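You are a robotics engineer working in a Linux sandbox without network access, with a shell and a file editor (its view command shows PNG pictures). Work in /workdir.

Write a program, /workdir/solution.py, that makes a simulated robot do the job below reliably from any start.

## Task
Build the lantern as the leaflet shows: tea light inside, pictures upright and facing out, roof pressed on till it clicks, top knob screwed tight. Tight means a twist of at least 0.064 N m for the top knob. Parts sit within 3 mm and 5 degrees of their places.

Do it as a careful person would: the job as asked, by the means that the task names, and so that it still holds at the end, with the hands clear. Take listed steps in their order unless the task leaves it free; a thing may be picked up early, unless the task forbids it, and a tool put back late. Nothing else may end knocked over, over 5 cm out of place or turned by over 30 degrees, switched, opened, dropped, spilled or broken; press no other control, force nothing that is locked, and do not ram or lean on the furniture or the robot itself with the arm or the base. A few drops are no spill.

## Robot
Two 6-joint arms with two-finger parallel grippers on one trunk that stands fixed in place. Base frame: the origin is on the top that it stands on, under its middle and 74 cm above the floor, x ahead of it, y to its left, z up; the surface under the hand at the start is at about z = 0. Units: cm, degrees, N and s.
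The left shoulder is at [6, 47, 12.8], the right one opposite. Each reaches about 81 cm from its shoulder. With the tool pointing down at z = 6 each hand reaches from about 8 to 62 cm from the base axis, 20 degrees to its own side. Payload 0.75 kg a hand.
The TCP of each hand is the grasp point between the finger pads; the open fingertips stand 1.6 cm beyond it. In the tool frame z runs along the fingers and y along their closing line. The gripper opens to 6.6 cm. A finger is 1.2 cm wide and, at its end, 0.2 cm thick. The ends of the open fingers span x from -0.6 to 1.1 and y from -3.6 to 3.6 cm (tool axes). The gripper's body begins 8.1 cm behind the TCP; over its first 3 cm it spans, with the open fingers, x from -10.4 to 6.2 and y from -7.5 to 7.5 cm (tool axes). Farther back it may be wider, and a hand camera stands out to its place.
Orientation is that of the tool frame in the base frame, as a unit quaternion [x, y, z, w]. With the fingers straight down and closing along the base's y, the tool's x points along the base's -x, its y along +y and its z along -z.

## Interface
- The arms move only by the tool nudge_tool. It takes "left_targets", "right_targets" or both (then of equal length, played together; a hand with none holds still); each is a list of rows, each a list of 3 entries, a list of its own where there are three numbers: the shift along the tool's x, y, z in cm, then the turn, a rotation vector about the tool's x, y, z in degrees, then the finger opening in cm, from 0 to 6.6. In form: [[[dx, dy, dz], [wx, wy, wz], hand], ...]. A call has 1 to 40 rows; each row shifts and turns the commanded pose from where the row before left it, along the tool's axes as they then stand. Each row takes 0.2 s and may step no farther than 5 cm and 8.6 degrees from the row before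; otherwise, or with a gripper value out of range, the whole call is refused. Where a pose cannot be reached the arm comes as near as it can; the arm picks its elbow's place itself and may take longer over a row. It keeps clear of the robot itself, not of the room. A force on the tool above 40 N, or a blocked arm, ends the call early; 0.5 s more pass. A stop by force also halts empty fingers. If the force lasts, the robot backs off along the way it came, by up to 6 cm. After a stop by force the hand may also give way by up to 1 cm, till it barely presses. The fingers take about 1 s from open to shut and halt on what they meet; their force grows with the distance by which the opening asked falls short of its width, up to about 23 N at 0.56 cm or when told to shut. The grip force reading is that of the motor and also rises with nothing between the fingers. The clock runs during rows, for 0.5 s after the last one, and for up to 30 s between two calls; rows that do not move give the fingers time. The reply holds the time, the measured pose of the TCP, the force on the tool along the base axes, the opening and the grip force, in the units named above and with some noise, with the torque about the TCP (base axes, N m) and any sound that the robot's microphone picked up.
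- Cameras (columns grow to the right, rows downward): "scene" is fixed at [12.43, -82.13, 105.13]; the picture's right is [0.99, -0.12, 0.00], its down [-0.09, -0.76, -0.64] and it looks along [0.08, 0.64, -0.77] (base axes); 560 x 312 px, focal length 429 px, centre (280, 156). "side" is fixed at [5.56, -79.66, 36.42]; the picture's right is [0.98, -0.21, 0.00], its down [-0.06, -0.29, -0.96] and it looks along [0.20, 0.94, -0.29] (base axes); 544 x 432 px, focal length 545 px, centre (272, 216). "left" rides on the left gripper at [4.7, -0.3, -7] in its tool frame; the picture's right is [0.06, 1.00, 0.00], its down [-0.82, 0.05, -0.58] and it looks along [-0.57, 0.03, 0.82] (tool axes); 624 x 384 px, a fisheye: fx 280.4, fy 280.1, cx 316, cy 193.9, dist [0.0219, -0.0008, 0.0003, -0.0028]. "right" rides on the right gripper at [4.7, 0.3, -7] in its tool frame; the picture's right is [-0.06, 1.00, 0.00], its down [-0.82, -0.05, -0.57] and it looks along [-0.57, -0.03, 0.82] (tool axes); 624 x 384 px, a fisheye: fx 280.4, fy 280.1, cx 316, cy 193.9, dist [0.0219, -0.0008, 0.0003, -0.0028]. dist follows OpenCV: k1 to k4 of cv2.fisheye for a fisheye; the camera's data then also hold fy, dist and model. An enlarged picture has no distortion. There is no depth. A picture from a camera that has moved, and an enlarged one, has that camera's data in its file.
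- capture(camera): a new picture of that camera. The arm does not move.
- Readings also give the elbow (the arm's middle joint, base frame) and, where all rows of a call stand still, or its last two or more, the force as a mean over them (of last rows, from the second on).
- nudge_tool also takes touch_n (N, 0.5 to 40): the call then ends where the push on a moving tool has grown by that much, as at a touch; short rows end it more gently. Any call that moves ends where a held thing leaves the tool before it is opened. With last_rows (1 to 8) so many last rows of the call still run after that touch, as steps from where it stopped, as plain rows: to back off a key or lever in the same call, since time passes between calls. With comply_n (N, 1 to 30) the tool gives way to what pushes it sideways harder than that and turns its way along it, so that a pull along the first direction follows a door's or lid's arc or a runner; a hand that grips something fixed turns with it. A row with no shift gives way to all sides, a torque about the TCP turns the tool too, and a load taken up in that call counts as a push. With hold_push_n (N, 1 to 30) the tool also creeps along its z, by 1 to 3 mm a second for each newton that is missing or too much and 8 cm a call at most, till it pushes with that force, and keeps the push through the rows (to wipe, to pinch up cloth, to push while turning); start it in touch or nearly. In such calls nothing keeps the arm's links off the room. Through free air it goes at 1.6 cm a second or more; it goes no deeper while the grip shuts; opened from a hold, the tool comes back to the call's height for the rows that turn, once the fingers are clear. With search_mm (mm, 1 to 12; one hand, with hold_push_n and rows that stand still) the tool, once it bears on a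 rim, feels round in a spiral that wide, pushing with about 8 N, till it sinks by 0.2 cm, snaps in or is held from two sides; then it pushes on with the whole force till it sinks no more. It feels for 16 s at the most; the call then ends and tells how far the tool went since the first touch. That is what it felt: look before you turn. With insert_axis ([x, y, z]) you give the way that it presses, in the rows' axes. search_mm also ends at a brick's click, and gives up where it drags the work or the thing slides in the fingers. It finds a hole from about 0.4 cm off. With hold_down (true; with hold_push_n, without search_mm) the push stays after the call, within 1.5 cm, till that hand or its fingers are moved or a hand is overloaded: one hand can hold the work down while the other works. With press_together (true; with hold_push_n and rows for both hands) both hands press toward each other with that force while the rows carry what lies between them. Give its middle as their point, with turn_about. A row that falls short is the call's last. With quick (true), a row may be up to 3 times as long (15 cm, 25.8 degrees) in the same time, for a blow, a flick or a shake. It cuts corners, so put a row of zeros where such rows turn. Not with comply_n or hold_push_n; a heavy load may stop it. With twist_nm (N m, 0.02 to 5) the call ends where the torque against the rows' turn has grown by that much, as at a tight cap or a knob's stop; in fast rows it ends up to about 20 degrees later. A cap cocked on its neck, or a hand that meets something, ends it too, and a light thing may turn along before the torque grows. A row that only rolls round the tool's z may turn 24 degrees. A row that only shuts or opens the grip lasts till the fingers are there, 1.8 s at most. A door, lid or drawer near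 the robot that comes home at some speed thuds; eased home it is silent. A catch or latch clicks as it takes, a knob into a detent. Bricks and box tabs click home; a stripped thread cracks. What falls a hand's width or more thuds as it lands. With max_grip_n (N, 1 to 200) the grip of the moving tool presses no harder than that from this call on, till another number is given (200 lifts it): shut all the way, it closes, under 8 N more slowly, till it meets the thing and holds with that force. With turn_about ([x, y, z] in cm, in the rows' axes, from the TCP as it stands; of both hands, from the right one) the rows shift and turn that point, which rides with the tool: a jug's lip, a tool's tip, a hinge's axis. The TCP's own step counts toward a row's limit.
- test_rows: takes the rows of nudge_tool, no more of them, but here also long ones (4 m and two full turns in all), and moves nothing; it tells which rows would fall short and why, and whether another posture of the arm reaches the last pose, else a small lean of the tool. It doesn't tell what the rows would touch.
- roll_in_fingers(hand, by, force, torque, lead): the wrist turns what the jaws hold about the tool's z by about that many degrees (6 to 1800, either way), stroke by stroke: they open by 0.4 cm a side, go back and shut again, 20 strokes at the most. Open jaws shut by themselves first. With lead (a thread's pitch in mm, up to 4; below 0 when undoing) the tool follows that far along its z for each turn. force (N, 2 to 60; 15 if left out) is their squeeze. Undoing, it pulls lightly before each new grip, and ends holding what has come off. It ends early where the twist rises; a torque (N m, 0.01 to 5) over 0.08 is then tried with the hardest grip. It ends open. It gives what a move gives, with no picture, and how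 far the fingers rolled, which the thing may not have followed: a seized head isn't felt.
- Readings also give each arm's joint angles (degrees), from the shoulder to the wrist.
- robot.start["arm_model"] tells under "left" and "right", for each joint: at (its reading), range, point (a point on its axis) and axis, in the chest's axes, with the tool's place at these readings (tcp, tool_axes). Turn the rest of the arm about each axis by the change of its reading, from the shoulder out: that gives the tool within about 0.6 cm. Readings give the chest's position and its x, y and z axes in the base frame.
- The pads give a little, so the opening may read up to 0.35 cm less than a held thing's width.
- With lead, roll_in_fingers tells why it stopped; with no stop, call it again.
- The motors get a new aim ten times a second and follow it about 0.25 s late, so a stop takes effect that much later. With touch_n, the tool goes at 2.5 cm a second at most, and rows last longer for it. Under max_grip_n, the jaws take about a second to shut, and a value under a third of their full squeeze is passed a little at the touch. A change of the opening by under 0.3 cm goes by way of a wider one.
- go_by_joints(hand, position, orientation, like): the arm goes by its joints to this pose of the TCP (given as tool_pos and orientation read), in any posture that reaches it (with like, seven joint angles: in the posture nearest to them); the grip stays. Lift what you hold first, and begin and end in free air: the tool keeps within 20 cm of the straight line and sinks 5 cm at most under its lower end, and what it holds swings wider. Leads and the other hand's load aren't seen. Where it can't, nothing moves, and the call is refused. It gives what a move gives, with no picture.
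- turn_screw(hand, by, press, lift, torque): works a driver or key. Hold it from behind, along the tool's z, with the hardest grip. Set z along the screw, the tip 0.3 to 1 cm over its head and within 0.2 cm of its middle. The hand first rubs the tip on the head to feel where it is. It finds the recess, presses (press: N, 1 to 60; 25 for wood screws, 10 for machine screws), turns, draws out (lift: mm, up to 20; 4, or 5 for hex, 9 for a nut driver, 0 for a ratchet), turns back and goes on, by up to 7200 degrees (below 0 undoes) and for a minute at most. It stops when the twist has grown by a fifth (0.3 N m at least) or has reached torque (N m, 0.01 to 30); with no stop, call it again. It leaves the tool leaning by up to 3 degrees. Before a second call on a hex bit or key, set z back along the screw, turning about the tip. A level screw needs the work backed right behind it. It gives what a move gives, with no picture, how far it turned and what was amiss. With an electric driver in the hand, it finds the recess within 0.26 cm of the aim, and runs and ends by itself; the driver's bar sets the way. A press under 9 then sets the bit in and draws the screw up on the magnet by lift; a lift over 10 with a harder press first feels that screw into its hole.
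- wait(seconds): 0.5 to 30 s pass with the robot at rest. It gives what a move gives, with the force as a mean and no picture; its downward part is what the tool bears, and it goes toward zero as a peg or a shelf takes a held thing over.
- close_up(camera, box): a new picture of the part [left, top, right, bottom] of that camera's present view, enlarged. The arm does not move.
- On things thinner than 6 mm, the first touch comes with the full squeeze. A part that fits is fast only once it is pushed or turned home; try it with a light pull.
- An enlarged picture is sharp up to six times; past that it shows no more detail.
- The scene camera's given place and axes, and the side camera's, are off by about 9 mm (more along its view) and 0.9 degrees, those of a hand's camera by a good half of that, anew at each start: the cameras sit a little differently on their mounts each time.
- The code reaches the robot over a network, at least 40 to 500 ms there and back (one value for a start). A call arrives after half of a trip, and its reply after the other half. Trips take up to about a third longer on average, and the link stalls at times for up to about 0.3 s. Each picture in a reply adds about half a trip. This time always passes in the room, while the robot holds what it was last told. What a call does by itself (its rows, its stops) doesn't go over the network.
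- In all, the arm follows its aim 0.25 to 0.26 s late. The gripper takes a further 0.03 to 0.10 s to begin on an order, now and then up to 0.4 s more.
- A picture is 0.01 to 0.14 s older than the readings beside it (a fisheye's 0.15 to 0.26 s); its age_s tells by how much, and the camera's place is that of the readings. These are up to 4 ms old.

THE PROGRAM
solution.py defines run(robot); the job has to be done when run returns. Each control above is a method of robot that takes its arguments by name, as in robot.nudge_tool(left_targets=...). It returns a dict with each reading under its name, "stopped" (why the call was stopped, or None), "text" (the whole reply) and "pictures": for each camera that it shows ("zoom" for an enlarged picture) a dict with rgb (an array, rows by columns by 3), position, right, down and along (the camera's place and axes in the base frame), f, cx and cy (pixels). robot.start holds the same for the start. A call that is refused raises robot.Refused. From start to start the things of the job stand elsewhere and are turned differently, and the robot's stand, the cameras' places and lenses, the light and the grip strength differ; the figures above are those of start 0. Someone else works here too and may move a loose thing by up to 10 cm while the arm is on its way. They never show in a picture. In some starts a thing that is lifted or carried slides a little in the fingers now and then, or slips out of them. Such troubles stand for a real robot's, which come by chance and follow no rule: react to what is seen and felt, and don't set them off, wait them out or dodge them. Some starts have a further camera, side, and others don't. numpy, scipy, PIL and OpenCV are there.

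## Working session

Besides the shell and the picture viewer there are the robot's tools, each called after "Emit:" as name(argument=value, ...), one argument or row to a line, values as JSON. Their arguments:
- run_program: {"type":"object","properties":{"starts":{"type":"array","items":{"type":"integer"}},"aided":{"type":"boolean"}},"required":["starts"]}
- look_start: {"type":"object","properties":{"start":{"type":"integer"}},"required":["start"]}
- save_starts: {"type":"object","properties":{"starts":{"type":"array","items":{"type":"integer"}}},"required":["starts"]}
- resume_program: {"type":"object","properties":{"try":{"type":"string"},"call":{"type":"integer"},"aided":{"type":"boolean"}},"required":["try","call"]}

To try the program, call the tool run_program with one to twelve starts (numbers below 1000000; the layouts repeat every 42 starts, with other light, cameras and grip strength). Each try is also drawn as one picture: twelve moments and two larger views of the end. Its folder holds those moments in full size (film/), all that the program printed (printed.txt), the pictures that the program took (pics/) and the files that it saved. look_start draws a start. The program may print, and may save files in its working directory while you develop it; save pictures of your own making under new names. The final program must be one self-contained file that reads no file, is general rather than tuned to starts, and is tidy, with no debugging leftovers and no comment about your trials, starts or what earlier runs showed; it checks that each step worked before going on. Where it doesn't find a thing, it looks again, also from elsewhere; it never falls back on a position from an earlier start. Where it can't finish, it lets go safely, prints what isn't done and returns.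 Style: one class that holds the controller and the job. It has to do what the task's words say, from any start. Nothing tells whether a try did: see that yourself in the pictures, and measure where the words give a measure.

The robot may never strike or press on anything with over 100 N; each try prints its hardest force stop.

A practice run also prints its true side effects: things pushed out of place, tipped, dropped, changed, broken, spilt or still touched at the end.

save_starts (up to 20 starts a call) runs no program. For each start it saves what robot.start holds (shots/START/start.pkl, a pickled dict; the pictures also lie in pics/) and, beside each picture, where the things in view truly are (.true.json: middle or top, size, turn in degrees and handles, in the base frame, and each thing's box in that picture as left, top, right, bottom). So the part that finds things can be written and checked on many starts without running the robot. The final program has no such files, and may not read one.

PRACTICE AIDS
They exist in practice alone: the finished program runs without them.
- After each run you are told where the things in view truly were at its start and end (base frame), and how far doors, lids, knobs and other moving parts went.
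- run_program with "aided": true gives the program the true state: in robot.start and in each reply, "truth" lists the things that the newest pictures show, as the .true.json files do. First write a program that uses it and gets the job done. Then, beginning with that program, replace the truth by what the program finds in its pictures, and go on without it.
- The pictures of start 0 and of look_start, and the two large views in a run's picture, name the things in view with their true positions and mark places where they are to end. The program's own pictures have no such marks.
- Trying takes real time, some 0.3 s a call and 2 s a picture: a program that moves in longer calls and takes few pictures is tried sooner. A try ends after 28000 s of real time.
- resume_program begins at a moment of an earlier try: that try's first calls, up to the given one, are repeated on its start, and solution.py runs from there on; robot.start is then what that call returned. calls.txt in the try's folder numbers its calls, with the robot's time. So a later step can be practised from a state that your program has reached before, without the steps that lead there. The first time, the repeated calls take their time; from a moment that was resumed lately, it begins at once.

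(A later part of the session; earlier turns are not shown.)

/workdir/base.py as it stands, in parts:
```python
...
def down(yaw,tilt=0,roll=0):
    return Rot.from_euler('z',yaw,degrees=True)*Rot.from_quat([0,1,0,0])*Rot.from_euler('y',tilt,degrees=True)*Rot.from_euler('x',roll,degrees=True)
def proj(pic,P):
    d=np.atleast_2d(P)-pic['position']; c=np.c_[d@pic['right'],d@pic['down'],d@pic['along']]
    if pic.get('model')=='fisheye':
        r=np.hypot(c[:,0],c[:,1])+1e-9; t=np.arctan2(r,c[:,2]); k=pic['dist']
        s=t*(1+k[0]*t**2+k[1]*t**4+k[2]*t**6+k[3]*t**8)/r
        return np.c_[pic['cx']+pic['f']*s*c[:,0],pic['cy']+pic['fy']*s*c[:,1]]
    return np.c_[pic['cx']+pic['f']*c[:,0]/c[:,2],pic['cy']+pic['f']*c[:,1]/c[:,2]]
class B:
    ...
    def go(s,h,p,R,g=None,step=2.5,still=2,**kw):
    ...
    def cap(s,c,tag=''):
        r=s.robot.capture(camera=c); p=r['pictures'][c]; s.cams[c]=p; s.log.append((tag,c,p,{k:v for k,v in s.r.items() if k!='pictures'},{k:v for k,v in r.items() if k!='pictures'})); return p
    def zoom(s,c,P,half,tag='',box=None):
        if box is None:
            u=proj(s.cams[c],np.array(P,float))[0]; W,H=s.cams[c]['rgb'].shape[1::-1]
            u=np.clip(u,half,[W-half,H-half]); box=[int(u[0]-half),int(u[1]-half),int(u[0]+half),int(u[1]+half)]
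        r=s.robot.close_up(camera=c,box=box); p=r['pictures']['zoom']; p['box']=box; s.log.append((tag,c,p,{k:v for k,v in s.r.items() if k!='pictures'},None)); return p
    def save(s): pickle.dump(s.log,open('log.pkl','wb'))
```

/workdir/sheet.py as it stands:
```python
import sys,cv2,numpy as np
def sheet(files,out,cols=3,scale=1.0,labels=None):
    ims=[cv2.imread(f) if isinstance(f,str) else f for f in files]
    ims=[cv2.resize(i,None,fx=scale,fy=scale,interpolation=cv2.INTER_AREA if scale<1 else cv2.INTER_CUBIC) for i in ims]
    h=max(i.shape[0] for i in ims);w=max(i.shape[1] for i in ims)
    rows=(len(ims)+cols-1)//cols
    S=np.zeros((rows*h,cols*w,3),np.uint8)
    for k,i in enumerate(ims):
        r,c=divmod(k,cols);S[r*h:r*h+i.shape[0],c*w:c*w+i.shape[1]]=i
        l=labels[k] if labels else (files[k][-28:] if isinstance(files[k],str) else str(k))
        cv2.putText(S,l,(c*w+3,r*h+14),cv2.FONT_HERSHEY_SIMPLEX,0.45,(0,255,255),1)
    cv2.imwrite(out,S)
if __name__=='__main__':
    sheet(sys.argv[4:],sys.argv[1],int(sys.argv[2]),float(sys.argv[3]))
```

View /workdir/tmp/a.png

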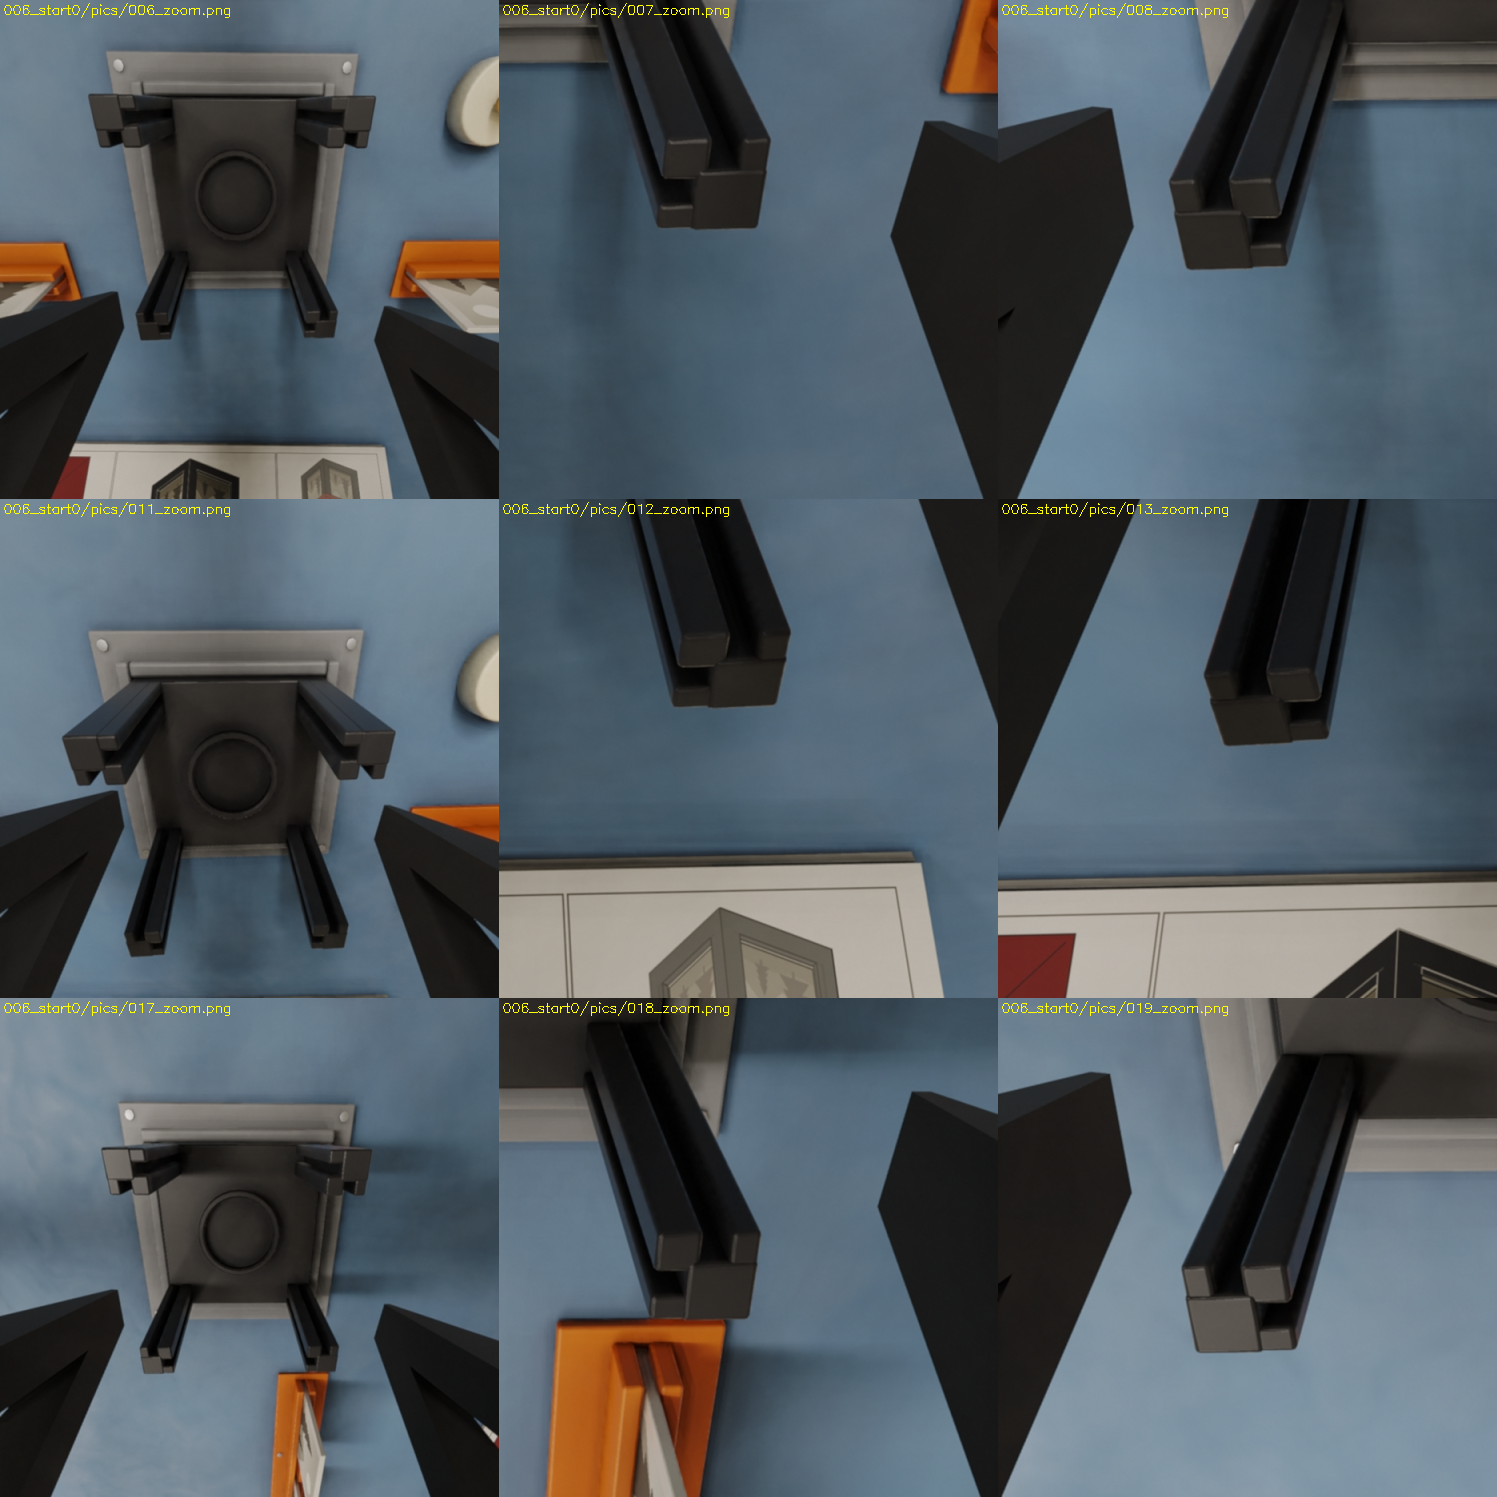

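```bash
cd /workdir; R=runs/006_start0; python3 sheet.py tmp/a.png 3 0.85 $R/pics/{033,037,040,045,046,047}_zoom.png
```

```text
(no output)
```

View /workdir/tmp/a.png

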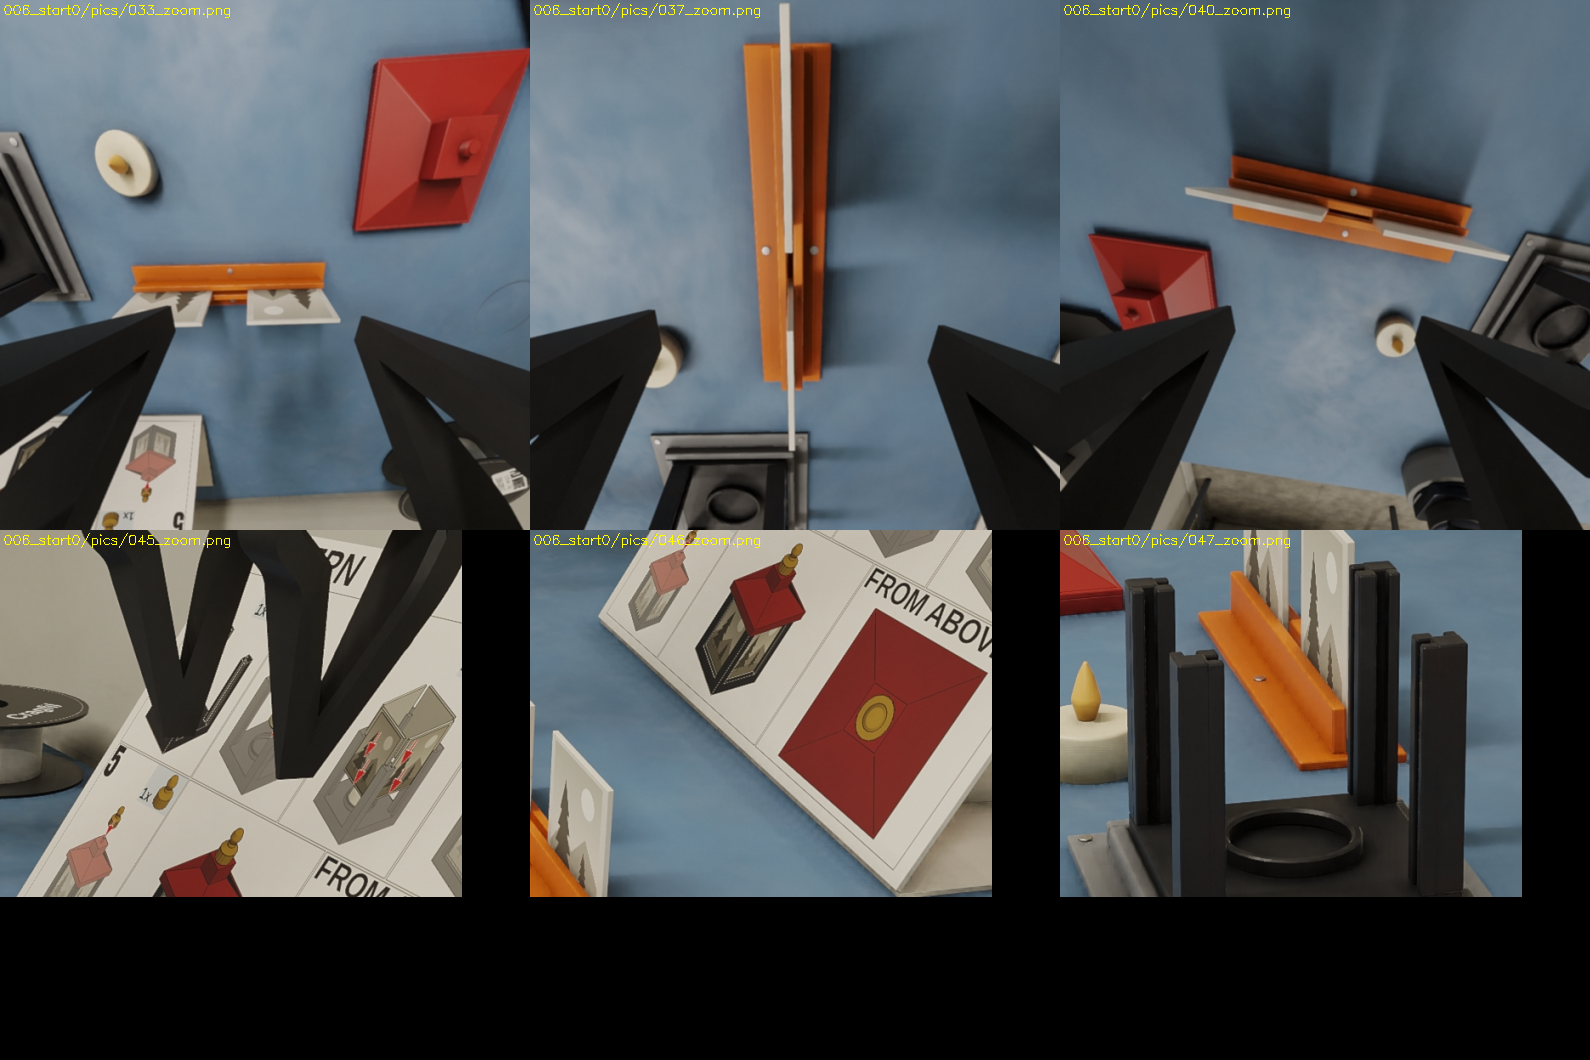

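```bash
cd /workdir; cp base.py solution.py; cat >> solution.py <<'E'
def run(robot):
    b=B(robot)
    b.cap('side')
    b.zoom('side',None,0,box=[170,25,275,105]);b.zoom('side',None,0,box=[255,30,360,110]);b.zoom('side',None,0,box=[170,85,275,160]);b.zoom('side',None,0,box=[245,85,350,160])
    b.cap('scene')
    for P in ([24.5,15,5],[17.4,28.8,2],[22.2,42.2,2],[35.5,6.9,2],[29.5,-5,4],[29.5,35,4]):
        u=proj(b.cams['scene'],np.array(P,float))[0]
        b.zoom('scene',None,0,box=[int(u[0]-46),int(u[1]-26),int(u[0]+46),int(u[1]+26)])
    b.save()
E
```

```text
(no output)
```

Emit:
run_program(
  starts=[17],
)

```text
start 17: the program ran to its end; ended at 3 s after 12 calls; force stops 0; side effects: none; picture: runs/007_start17/film.png
truly, at the start (base frame, cm): electric tea light middle [22.2, 42.2, 2.0], turned 10.0 degrees; picture panel middle [29.5, 40.0, 4.4], turned -90.0 degrees; picture panel middle [29.5, 30.0, 4.4], turned -90.0 degrees; picture panel middle [29.5, 0.0, 4.4], turned -90.0 degrees; picture panel middle [29.5, -10.0, 4.4], turned -90.0 degrees; lantern roof middle [17.4, 28.8, 2.8], turned -148.0 degrees; top knob middle [35.5, 6.9, 1.7], turned -90.0 degrees; stock carton middle [61.5, -39.0, 5.5], turned -85.0 degrees; lantern frame middle [24.5, 15.0, 5.1], turned -90.0 degrees
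truly, at the end (base frame, cm): electric tea light middle [22.2, 42.2, 2.0], turned 10.0 degrees; picture panel middle [29.5, 40.0, 4.4], turned -90.0 degrees; picture panel middle [29.5, 30.0, 4.4], turned -90.0 degrees; picture panel middle [29.5, 0.0, 4.4], turned -90.0 degrees; picture panel middle [29.5, -10.0, 4.4], turned -90.0 degrees; lantern roof middle [17.4, 28.8, 2.8], turned -148.0 degrees; top knob middle [35.5, 6.9, 1.7], turned -90.0 degrees; stock carton middle [61.5, -39.0, 5.5], turned -85.0 degrees; lantern frame middle [24.5, 15.0, 5.1], turned -90.0 degrees
```

```bash
cd /workdir; R=$(ls -d runs/* | tail -1);  python3 sheet.py tmp/a.png 2 1.2 $(ls $R/pics/*zoom.png | head -4)
```

```text
(no output)
```

View /workdir/tmp/a.png

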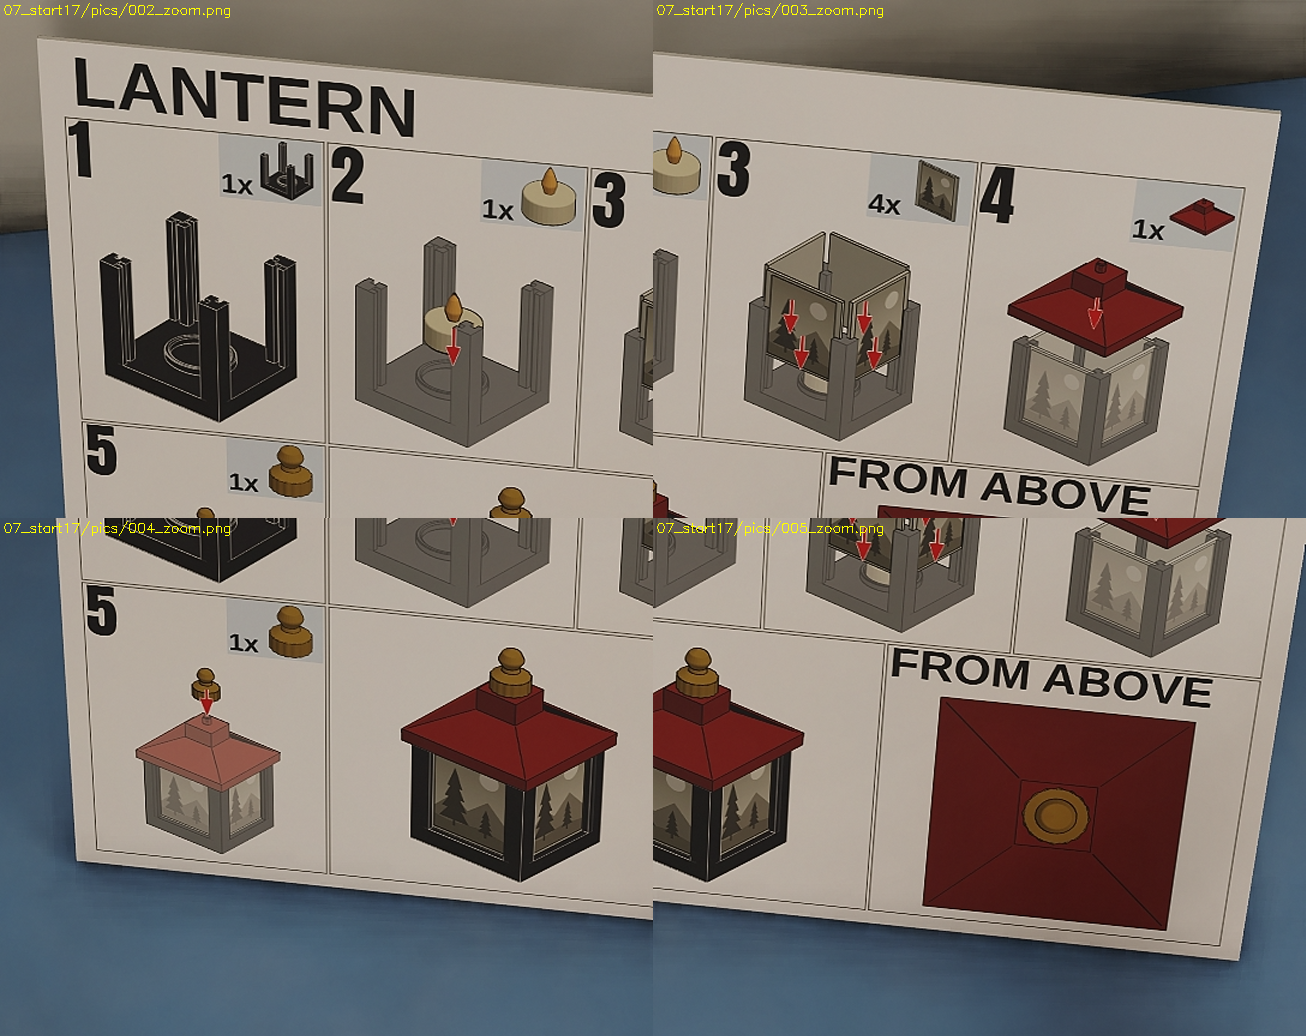

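```bash
cd /workdir; python3 sheet.py tmp/a.png 5 0.5 shots/{1,2,3,4,5,6,7,8,9,10,11,12,13,14,15,16,17,18,19,20,21,22,23,24,25,26,27,28,29,30}/pics/000_left.png
```

```text
(no output)
```

View /workdir/tmp/a.png

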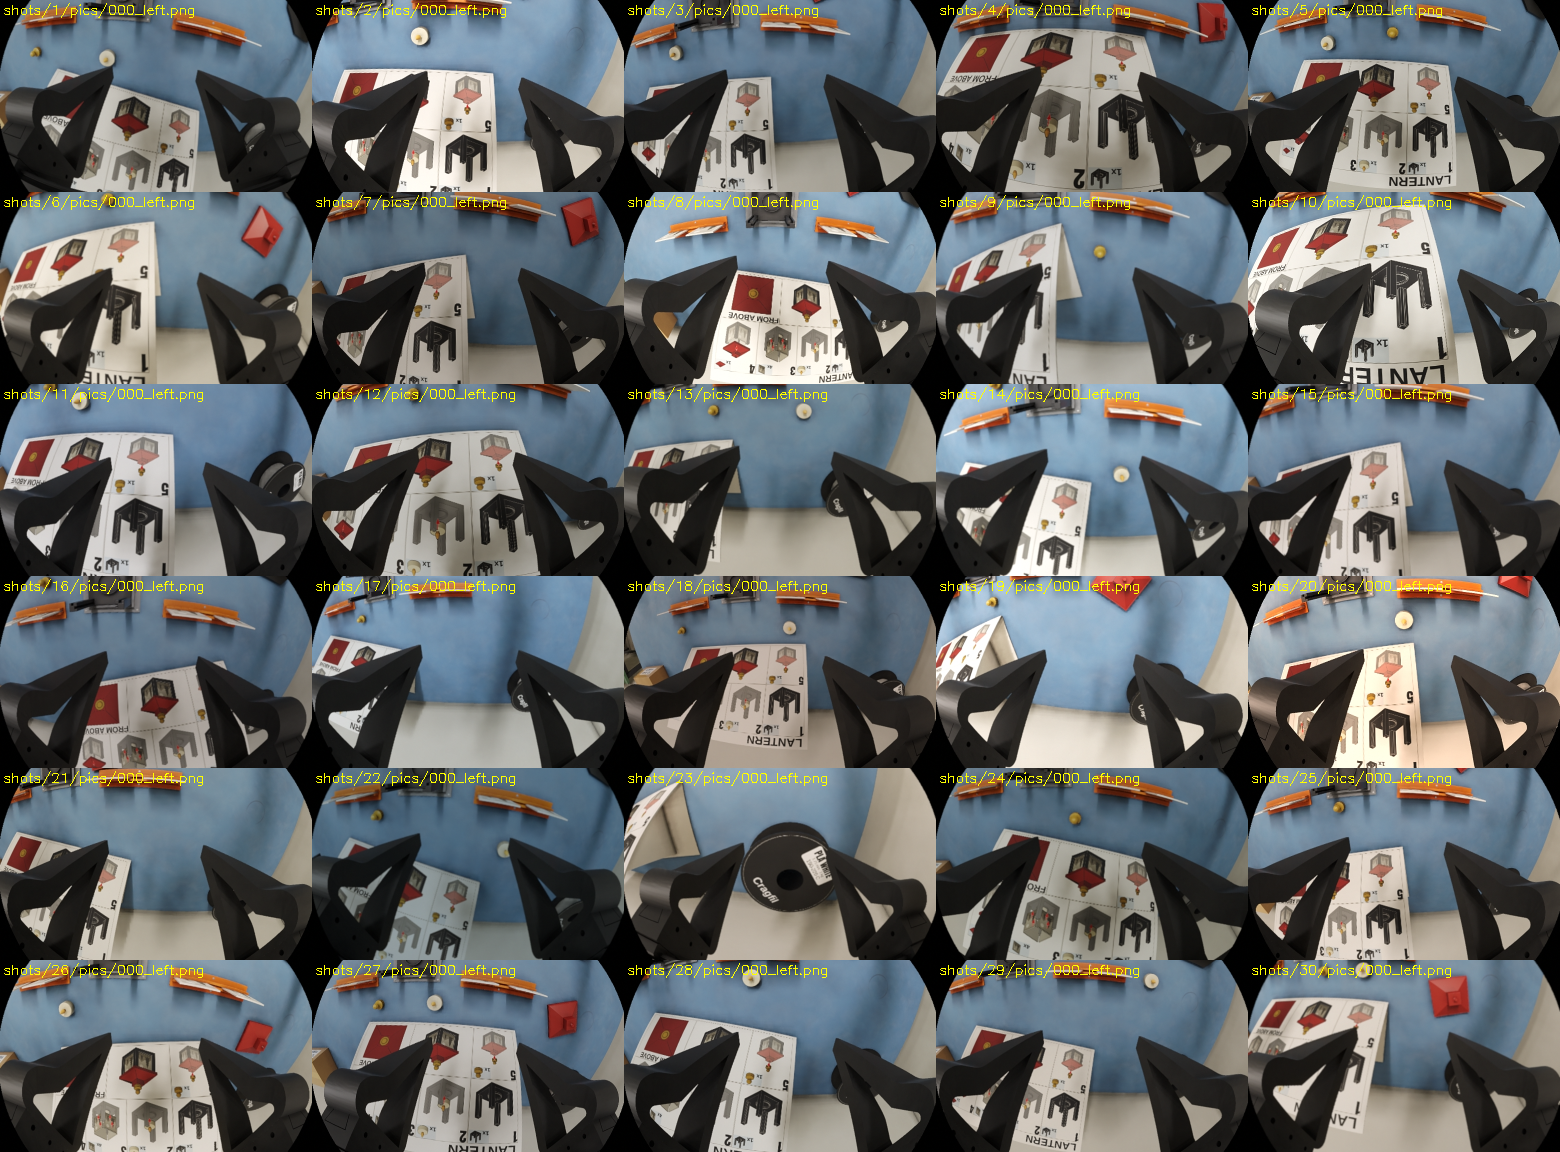

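```bash
cd /workdir; cat > an2.py <<'E'
import pickle,numpy as np
from scipy.spatial.transform import Rotation as Rot
np.set_printoptions(suppress=True,linewidth=220,precision=2)
for s in range(0,40,3):
    d=pickle.load(open(f'shots/{s}/start.pkl','rb'))
    for h in('left','right'):
        p=d['pictures'][h]; R=Rot.from_quat(d[h+'_orientation']).inv()
        print(s,h,R.apply(p['position']-d[h+'_tool_pos']),R.apply(p['right']),R.apply(p['along']),p['f'],p.get('fy'),p['cx'],p['cy'],p.get('dist'),p['rgb'].shape)
    for c in('scene','side'):
        p=d['pictures'][c]; print('   ',c,p['position'],p['f'],p['cx'],p['cy'],p['rgb'].shape,p.get('dist'))
import glob,json
for s in range(40):
    for f in glob.glob(f'shots/{s}/pics/*.true.json'):
        for t in json.load(open(f))['things']:
            if 'panel' in t['name'] and (t['yaw']!=-90 or t['tilt']!=0): print(s,t)
            if set(t)-{'name','centre','size','yaw','tilt','foot_top_z','box'}: print(s,t)
log=pickle.load(open('runs/006_start0/log.pkl','rb'))
for tag,c,p,r,r2 in log[:8]: print(tag,c,p.get('box'),p['f'],p['cx'],p['cy'],p['along'],p['position'],p['age_s'], p['rgb'].shape)
print(log[0][4].keys())
E
python3 an2.py
```

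```text
0 left [ 4.73 -0.29 -7.04] [ 0.06  1.   -0.  ] [-0.57  0.03  0.82] 280.4 280.1 316.0 193.9 [ 0.02 -0.    0.   -0.  ] (384, 624, 3)
0 right [ 4.79  0.31 -6.93] [-0.06  1.    0.  ] [-0.57 -0.04  0.82] 280.4 280.1 316.0 193.9 [ 0.02 -0.    0.   -0.  ] (384, 624, 3)
    scene [ 12.43 -82.13 105.13] 428.6 280.0 156.0 (312, 560, 3) None
    side [  5.56 -79.66  36.42] 544.9 272.0 216.0 (432, 544, 3) None
3 left [ 4.75 -0.3  -7.05] [ 0.06  1.   -0.  ] [-0.57  0.03  0.82] 280.4 280.1 316.0 193.9 [ 0.02 -0.    0.   -0.  ] (384, 624, 3)
3 right [ 4.78  0.26 -6.96] [-0.06  1.    0.  ] [-0.57 -0.03  0.82] 280.4 280.1 316.0 193.9 [ 0.02 -0.    0.   -0.  ] (384, 624, 3)
    scene [-20.85 -43.8   76.44] 428.6 280.0 156.0 (312, 560, 3) None
    side [-6.89 25.03 98.54] 511.3 272.0 216.0 (432, 544, 3) None
6 left [ 4.75 -0.33 -7.02] [ 0.06  1.   -0.  ] [-0.57  0.04  0.82] 280.4 280.1 316.0 193.9 [ 0.02 -0.    0.   -0.  ] (384, 624, 3)
6 right [ 4.7   0.17 -6.96] [-0.06  1.   -0.  ] [-0.57 -0.03  0.82] 280.4 280.1 316.0 193.9 [ 0.02 -0.    0.   -0.  ] (384, 624, 3)
    scene [-35.67  60.63  75.32] 428.6 280.0 156.0 (312, 560, 3) None
    side [-11.16   0.42 105.76] 559.4 272.0 216.0 (432, 544, 3) None
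9 left [ 4.74 -0.28 -7.01] [0.06 1.   0.  ] [-0.57  0.03  0.82] 280.4 280.1 316.0 193.9 [ 0.02 -0.    0.   -0.  ] (384, 624, 3)
9 right [ 4.74  0.19 -6.92] [-0.06  1.    0.  ] [-0.57 -0.04  0.82] 280.4 280.1 316.0 193.9 [ 0.02 -0.    0.   -0.  ] (384, 624, 3)
    scene [-36.91  46.9   66.93] 396.7 280.0 156.0 (312, 560, 3) None
    side [-6.21  3.67 99.73] 577.9 272.0 216.0 (432, 544, 3) None
12 left [ 4.73 -0.26 -7.06] [ 0.06  1.   -0.  ] [-0.57  0.04  0.82] 280.4 280.1 316.0 193.9 [ 0.02 -0.    0.   -0.  ] (384, 624, 3)
12 right [ 4.65  0.36 -6.96] [-0.06  1.   -0.  ] [-0.57 -0.03  0.82] 280.4 280.1 316.0 193.9 [ 0.02 -0.    0.   -0.  ] (384, 624, 3)
    scene [-36.72  52.9   65.29] 346.3 280.0 156.0 (312, 560, 3) None
    side [ -2.22 -13.12  98.95] 478.4 272.0 216.0 (432, 544, 3) None
15 left [ 4.74 -0.32 -7.05] [ 0.06  1.   -0.  ] [-0.57  0.03  0.82] 280.4 280.1 316.0 193.9 [ 0.02 -0.    0.   -0.  ] (384, 624, 3)
15 right [ 4.72  0.19 -6.93] [-0.06  1.   -0.  ] [-0.57 -0.04  0.82] 280.4 280.1 316.0 193.9 [ 0.02 -0.    0.   -0.  ] (384, 624, 3)
    scene [-47.9   55.69 104.53] 428.6 280.0 156.0 (312, 560, 3) None
    side [  2.64  -9.82 100.2 ] 422.7 272.0 216.0 (432, 544, 3) None
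18 left [ 4.75 -0.25 -7.03] [0.06 1.   0.  ] [-0.57  0.03  0.82] 280.4 280.1 316.0 193.9 [ 0.02 -0.    0.   -0.  ] (384, 624, 3)
18 right [ 4.8   0.34 -6.95] [-0.06  1.   -0.  ] [-0.57 -0.04  0.82] 280.4 280.1 316.0 193.9 [ 0.02 -0.    0.   -0.  ] (384, 624, 3)
    scene [-35.53 -56.97  77.98] 428.6 280.0 156.0 (312, 560, 3) None
    side [  5.49   1.03 114.13] 450.7 272.0 216.0 (432, 544, 3) None
21 left [ 4.71 -0.27 -6.98] [ 0.06  1.   -0.  ] [-0.57  0.03  0.82] 280.4 280.1 316.0 193.9 [ 0.02 -0.    0.   -0.  ] (384, 624, 3)
21 right [ 4.74  0.34 -6.97] [-0.06  1.    0.  ] [-0.57 -0.04  0.82] 280.4 280.1 316.0 193.9 [ 0.02 -0.    0.   -0.  ] (384, 624, 3)
    scene [ -12.1  -106.73  122.95] 428.6 280.0 156.0 (312, 560, 3) None
    side [  5.74   8.03 100.12] 436.2 272.0 216.0 (432, 544, 3) None
24 left [ 4.74 -0.28 -7.05] [ 0.06  1.   -0.  ] [-0.57  0.04  0.82] 280.4 280.1 316.0 193.9 [ 0.02 -0.    0.   -0.  ] (384, 624, 3)
24 right [ 4.6   0.29 -6.99] [-0.06  1.    0.  ] [-0.57 -0.03  0.82] 280.4 280.1 316.0 193.9 [ 0.02 -0.    0.   -0.  ] (384, 624, 3)
    scene [-28.24 -43.24  69.15] 428.6 280.0 156.0 (312, 560, 3) None
    side [-6.57 12.42 97.6 ] 519.8 272.0 216.0 (432, 544, 3) None
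27 left [ 4.72 -0.29 -7.02] [ 0.06  1.   -0.  ] [-0.58  0.04  0.82] 280.4 280.1 316.0 193.9 [ 0.02 -0.    0.   -0.  ] (384, 624, 3)
27 right [ 4.79  0.26 -6.95] [-0.06  1.   -0.  ] [-0.58 -0.03  0.82] 280.4 280.1 316.0 193.9 [ 0.02 -0.    0.   -0.  ] (384, 624, 3)
    scene [-31.24 -49.69 102.65] 428.6 280.0 156.0 (312, 560, 3) None
    side [  0.52  22.72 101.67] 532.4 272.0 216.0 (432, 544, 3) None
30 left [ 4.76 -0.28 -7.02] [ 0.06  1.   -0.  ] [-0.58  0.03  0.82] 280.4 280.1 316.0 193.9 [ 0.02 -0.    0.   -0.  ] (384, 624, 3)
30 right [ 4.78  0.36 -6.96] [-0.06  1.   -0.  ] [-0.57 -0.03  0.82] 280.4 280.1 316.0 193.9 [ 0.02 -0.    0.   -0.  ] (384, 624, 3)
    scene [-24.88 -41.44  68.18] 428.6 280.0 156.0 (312, 560, 3) None
    side [ -5.55  19.97 100.72] 510.5 272.0 216.0 (432, 544, 3) None
33 left [ 4.74 -0.29 -7.  ] [ 0.06  1.   -0.  ] [-0.57  0.03  0.82] 280.4 280.1 316.0 193.9 [ 0.02 -0.    0.   -0.  ] (384, 624, 3)
33 right [ 4.79  0.22 -6.94] [-0.06  1.    0.  ] [-0.57 -0.03  0.82] 280.4 280.1 316.0 193.9 [ 0.02 -0.    0.   -0.  ] (384, 624, 3)
    scene [-32.67 -31.71  70.43] 428.6 280.0 156.0 (312, 560, 3) None
    side [-20.78 -10.   132.23] 593.5 272.0 216.0 (432, 544, 3) None
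36 left [ 4.73 -0.31 -7.03] [ 0.06  1.   -0.  ] [-0.57  0.04  0.82] 280.4 280.1 316.0 193.9 [ 0.02 -0.    0.   -0.  ] (384, 624, 3)
36 right [ 4.79  0.2  -6.92] [-0.06  1.    0.  ] [-0.57 -0.04  0.82] 280.4 280.1 316.0 193.9 [ 0.02 -0.    0.   -0.  ] (384, 624, 3)
    scene [-33.52  44.76  77.64] 385.8 280.0 156.0 (312, 560, 3) None
    side [ -5.1   -2.33 102.5 ] 502.8 272.0 216.0 (432, 544, 3) None
39 left [ 4.73 -0.33 -7.03] [0.06 1.   0.  ] [-0.57  0.03  0.82] 280.4 280.1 316.0 193.9 [ 0.02 -0.    0.   -0.  ] (384, 624, 3)
39 right [ 4.79  0.2  -6.94] [-0.06  1.    0.  ] [-0.57 -0.03  0.82] 280.4 280.1 316.0 193.9 [ 0.02 -0.    0.   -0.  ] (384, 624, 3)
    scene [ -3.47 -46.63  85.82] 428.6 280.0 156.0 (312, 560, 3) None
    side [ -8.74  24.09 133.75] 575.1 272.0 216.0 (432, 544, 3) None
frame left None 280.4 316.0 193.9 [ 0.58  0.03 -0.82] [19.79 -0.35 23.69] 0.177 (384, 624, 3)
frame left [166, 0, 466, 260] 437.7 311.8 455.8 [ 0.58  0.03 -0.82] [19.79 -0.35 23.69] 0.2 (624, 624, 3)
post left [322, 124, 432, 234] 1467.3 -31.5 397.8 [ 0.58  0.03 -0.82] [19.79 -0.35 23.69] 0.203 (624, 624, 3)
post left [194, 117, 304, 227] 1444.2 685.5 436.8 [ 0.58  0.03 -0.82] [19.79 -0.35 23.68] 0.193 (624, 624, 3)
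frame left None 280.4 316.0 193.9 [ 0.57  0.05 -0.82] [16.85 -0.43 19.68] 0.194 (384, 624, 3)
frame left [166, 0, 466, 260] 437.7 311.8 455.8 [ 0.57  0.05 -0.82] [16.85 -0.43 19.68] 0.207 (624, 624, 3)
post left [322, 209, 432, 319] 1380.3 -26.5 -74.8 [ 0.57  0.05 -0.82] [16.84 -0.43 19.68] 0.197 (624, 624, 3)
post left [182, 205, 292, 315] 1342.5 739.1 -49.3 [ 0.57  0.05 -0.82] [16.84 -0.43 19.68] 0.2 (624, 624, 3)
dict_keys(['stopped', 'text', 'taken'])
```

```bash
cd /workdir; cat >> base.py <<'E'
def look(target,az,elev,dist,off=17):
    """tool pose whose camera sees target from azimuth az (direction of looking) and elevation"""
    d=np.array([np.cos(np.radians(az))*np.cos(np.radians(elev)),np.sin(np.radians(az))*np.cos(np.radians(elev)),-np.sin(np.radians(elev))])
    R=down(az,-(90-elev-off)); c=np.array(target,float)-d*dist
    return c-R.apply([4.73,0,-7]),R
E
cp base.py solution.py; cat >> solution.py <<'E'
def run(robot):
    b=B(robot)
    b.go('left',[25,25,26],down(0))
    b.go('right',[16,-24,9],down(0,25))
    for g in (6.6,5,3.5,2,0.8,0):
        b.go('right',[16,-24,9],down(0,25),g=g,still=8)
        b.cap('right','finger'); b.zoom('right',None,0,'finger',box=[186,80,446,340])
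    b.go('right',[16,-24,16],down(0,0),g=6.6)
    K=[21.4,-32,1.5]
    for az,el,d in((0,70,16),(20,35,20),(90,45,18)):
        b.go('right',*look(K,az,el,d)); b.cap('right','knob'); b.zoom('right',K,60,'knob')
    b.go('right',[16,-24,20],down(90,0))
    b.go('right',*look([29.5,-20,4],20,50,26)); b.cap('right','rack'); b.zoom('right',[29.5,-20,4],130,'rack')
    b.go('right',*look([29.5,-20,4],70,50,26)); b.cap('right','rack'); b.zoom('right',[29.5,-22,4],110,'rack')
    for az,el,d in((90,40,30),(70,55,26)):
        b.go('right',*look([24.5,0,5],az,el,d)); b.cap('right','frame'); b.zoom('right',[24.5,0,5],85,'frame')
    b.go('right',[20,-22,22],down(0,0),g=3)
    b.go('right',[16,-10,16],down(0,0),g=3)
    Rf=[19.6,35.7,2.5]
    for az,el,d in((0,75,22),(-20,40,22),(45,50,22)):
        b.go('left',*look(Rf,az,el,d)); b.cap('left','roof'); b.zoom('left',Rf,100,'roof')
    b.go('left',[22,25,22],down(0))
    L=[20.2,13.3,2]
    for az,el,d in((-90,70,17),(-70,40,22)):
        b.go('left',*look(L,az,el,d)); b.cap('left','light'); b.zoom('left',L,60,'light')
    b.go('left',*look([16,-10,20],-90,10,26)); b.cap('left','hand'); b.zoom('left',[16,-10,21],100,'hand')
    b.go('right',[16,-10,16],down(90,0),g=3); b.cap('left','hand'); b.zoom('left',[16,-10,21],100,'hand')
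    b.go('right',[16,-10,16],down(90,0),g=0,still=6); b.zoom('left',[16,-10,18],55,'hand')
    b.save()
E
```

```text
(no output)
```

Emit:
run_program(
  starts=[0],
)

```text
start 0: the program ran to its end; ended at 77 s after 69 calls; force stops 0; side effects: none; picture: runs/008_start0/film.png
truly, at the start (base frame, cm): electric tea light middle [20.2, 13.3, 2.0], turned -21.0 degrees; picture panel middle [29.5, 25.0, 4.4], turned -90.0 degrees; picture panel middle [29.5, 15.0, 4.4], turned -90.0 degrees; picture panel middle [29.5, -15.0, 4.4], turned -90.0 degrees; picture panel middle [29.5, -25.0, 4.4], turned -90.0 degrees; lantern roof middle [19.6, 35.7, 2.8], turned -87.0 degrees; top knob middle [21.4, -32.0, 1.7], turned -175.0 degrees; lantern frame middle [24.5, 0.0, 5.1], turned -90.0 degrees; leaflet middle [56.3, -7.1, 13.3], turned -93.0 degrees
truly, at the end (base frame, cm): electric tea light middle [20.2, 13.3, 2.0], turned -21.0 degrees; picture panel middle [29.5, 25.0, 4.4], turned -90.0 degrees; picture panel middle [29.5, 15.0, 4.4], turned -90.0 degrees; picture panel middle [29.5, -15.0, 4.4], turned -90.0 degrees; picture panel middle [29.5, -25.0, 4.4], turned -90.0 degrees; lantern roof middle [19.6, 35.7, 2.8], turned -87.0 degrees; top knob middle [21.4, -32.0, 1.7], turned -175.0 degrees; lantern frame middle [24.5, 0.0, 5.1], turned -90.0 degrees; leaflet middle [56.3, -7.1, 13.3], turned -93.0 degrees
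-0.21 -0.28 -0.52] [-0.3 -0.5  0.2] 33.6 6.6 0.1 [-1.5, -4.2, -4.4]
right cmd [ 20.46 -23.29  19.32] err [-0.15  0.   -0.06] [-0.2 -0.2  0.2] 37.2 6.6 0.1 [1.1, 1.7, 0.8]
right cmd [ 26.21 -29.04  19.32] err [-0.2  -0.12 -0.43] [-0.4  0.1 -0. ] 40.1 6.6 0.1 [-4.7, -1.3, -4.8]
right cmd [ 24.5  -15.2   20.99] err [-0.26 -0.59 -0.46] [-0.8  0.1  0.1] 42.5 6.6 0.2 [-3.8, -5.8, -2.7]
right cmd [21.68 -7.75 21.1 ] err [-0.26 -0.44 -0.51] [-0.7 -0.2 -0.2] 44.6 6.6 0.1 [-2.9, -8.5, -3.8]
right cmd [ 20. -22.  22.] err [ 0.01  0.18 -0.44] [-0.8 -0.3  0.5] 48.1 2.95 0.1 [4.1, 7.0, 2.1]
right cmd [ 16. -10.  16.] err [-0.14 -0.53 -0.25] [-1.1 -0.5  0.3] 50.2 2.95 0.0 [-1.8, -7.9, -1.9]
left cmd [18.39 35.7  16.59] err [ 0.01 -0.09 -0.1 ] [-0.3 -0.2 -0.2] 52.6 6.6 0.1 [3.6, -5.2, 3.5]
!! clock: 54.5
left_tool_pos: [12.48, 38.07, 14.06]
left_orientation: [0.136, 0.962, -0.05, 0.229]
left_wrist_force: [-0.7, -2.2, 2.8]
left_wrist_torque: [-0.17, 0.15, -0.09]
left_opening: 6.6
left_finger_force: 0.0
left_joint angles: [109.9, -62.6, 0.0, 152.7, -27.1, 89.6, 93.9]
left_elbow: [13.99, 69.54, 31.78]
left hand out of reach, approached as far as the arm can: row 6 (row 6: the arm would meet the robot's body; short by 0.4 cm and 2.0 degrees)
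right_tool_pos: [15.85, -10.43, 15.82]
right_orientation: [-0.003, 1.0, -0.009, 0.004]
right_wrist_force: [-0.9, -6.0, -1.5]
right_wrist_torque: [-0.16, 0.0, 0.04]
right_opening: 2.95
right_finger_force: 0.0
right_joint angles: [75.3, 5.5, 0.0, 96.6, -0.7, 78.7, 75.1]
right_elbow: [8.32, -38.5, 41.93]
left joints allow a turn about the tool's z of: [100.0, -10.0]
chest position: [0.01, 0.0, 12.77]
chest axes: [[1.0, 0.0, 0.0], [0.0, 1.0, 0.0], [0.0, 0.0, 1.0]]
left cmd [11.07 38.8  13.35] err [ 1.41 -0.73  0.71] [0.  6.2 3.3] 54.5 6.6 0.0 [-0.7, -2.2, 2.8]
left cmd [14.61 30.71 14.76] err [ 0.03  0.31 -0.31] [ 0.8 -0.1 -0.2] 57.8 6.6 0.0 [-0.8, 4.9, -3.5]
left cmd [22. 25. 22.] err [-0.07  0.24 -0.51] [ 0.8 -0.1  0.1] 60.8 6.6 0.1 [-3.6, 4.2, -4.7]
left cmd [20.2  14.02 11.23] err [ 0.14  0.43 -0.51] [1.4 0.  0.5] 64.9 6.6 0.0 [-2.2, 5.7, 0.2]
left cmd [17.1  21.83 12.85] err [ 0.01  0.1  -0.25] [ 1.1 -0.   0.3] 67.2 6.6 0.1 [3.9, -5.4, 2.1]
left cmd [16.    7.22 25.55] err [-0.12  0.38 -0.78] [ 0.9 -0.   0.4] 69.9 6.6 0.0 [-3.3, 5.3, -2.2]
right cmd [ 16. -10.  16.] err [-0.1  -0.16 -0.22] [-0.6 -0.5  0. ] 74.0 2.95 0.0 [-0.6, 1.2, 0.9]
right cmd [ 16. -10.  16.] err [-0.09 -0.22 -0.28] [-0.8 -0.3  0. ] 76.6 0.04 18.1 [-1.5, -4.9, -1.5]
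```

```bash
cd /workdir; R=$(ls -d runs/* | tail -1); echo $R; grep -A0 'out of\|!!' $R/printed.txt; python3 sheet.py tmp/a.png 4 0.62 $(ls $R/pics/*zoom.png | tail -n +7)
```

```text
runs/008_start0
!! clock: 27.6
--
right hand out of reach, approached as far as the arm can: row 7 (row 7: the arm would meet the robot's body; short by 0.5 cm and 3.0 degrees)
--
!! clock: 54.5
--
left hand out of reach, approached as far as the arm can: row 6 (row 6: the arm would meet the robot's body; short by 0.4 cm and 2.0 degrees)
```

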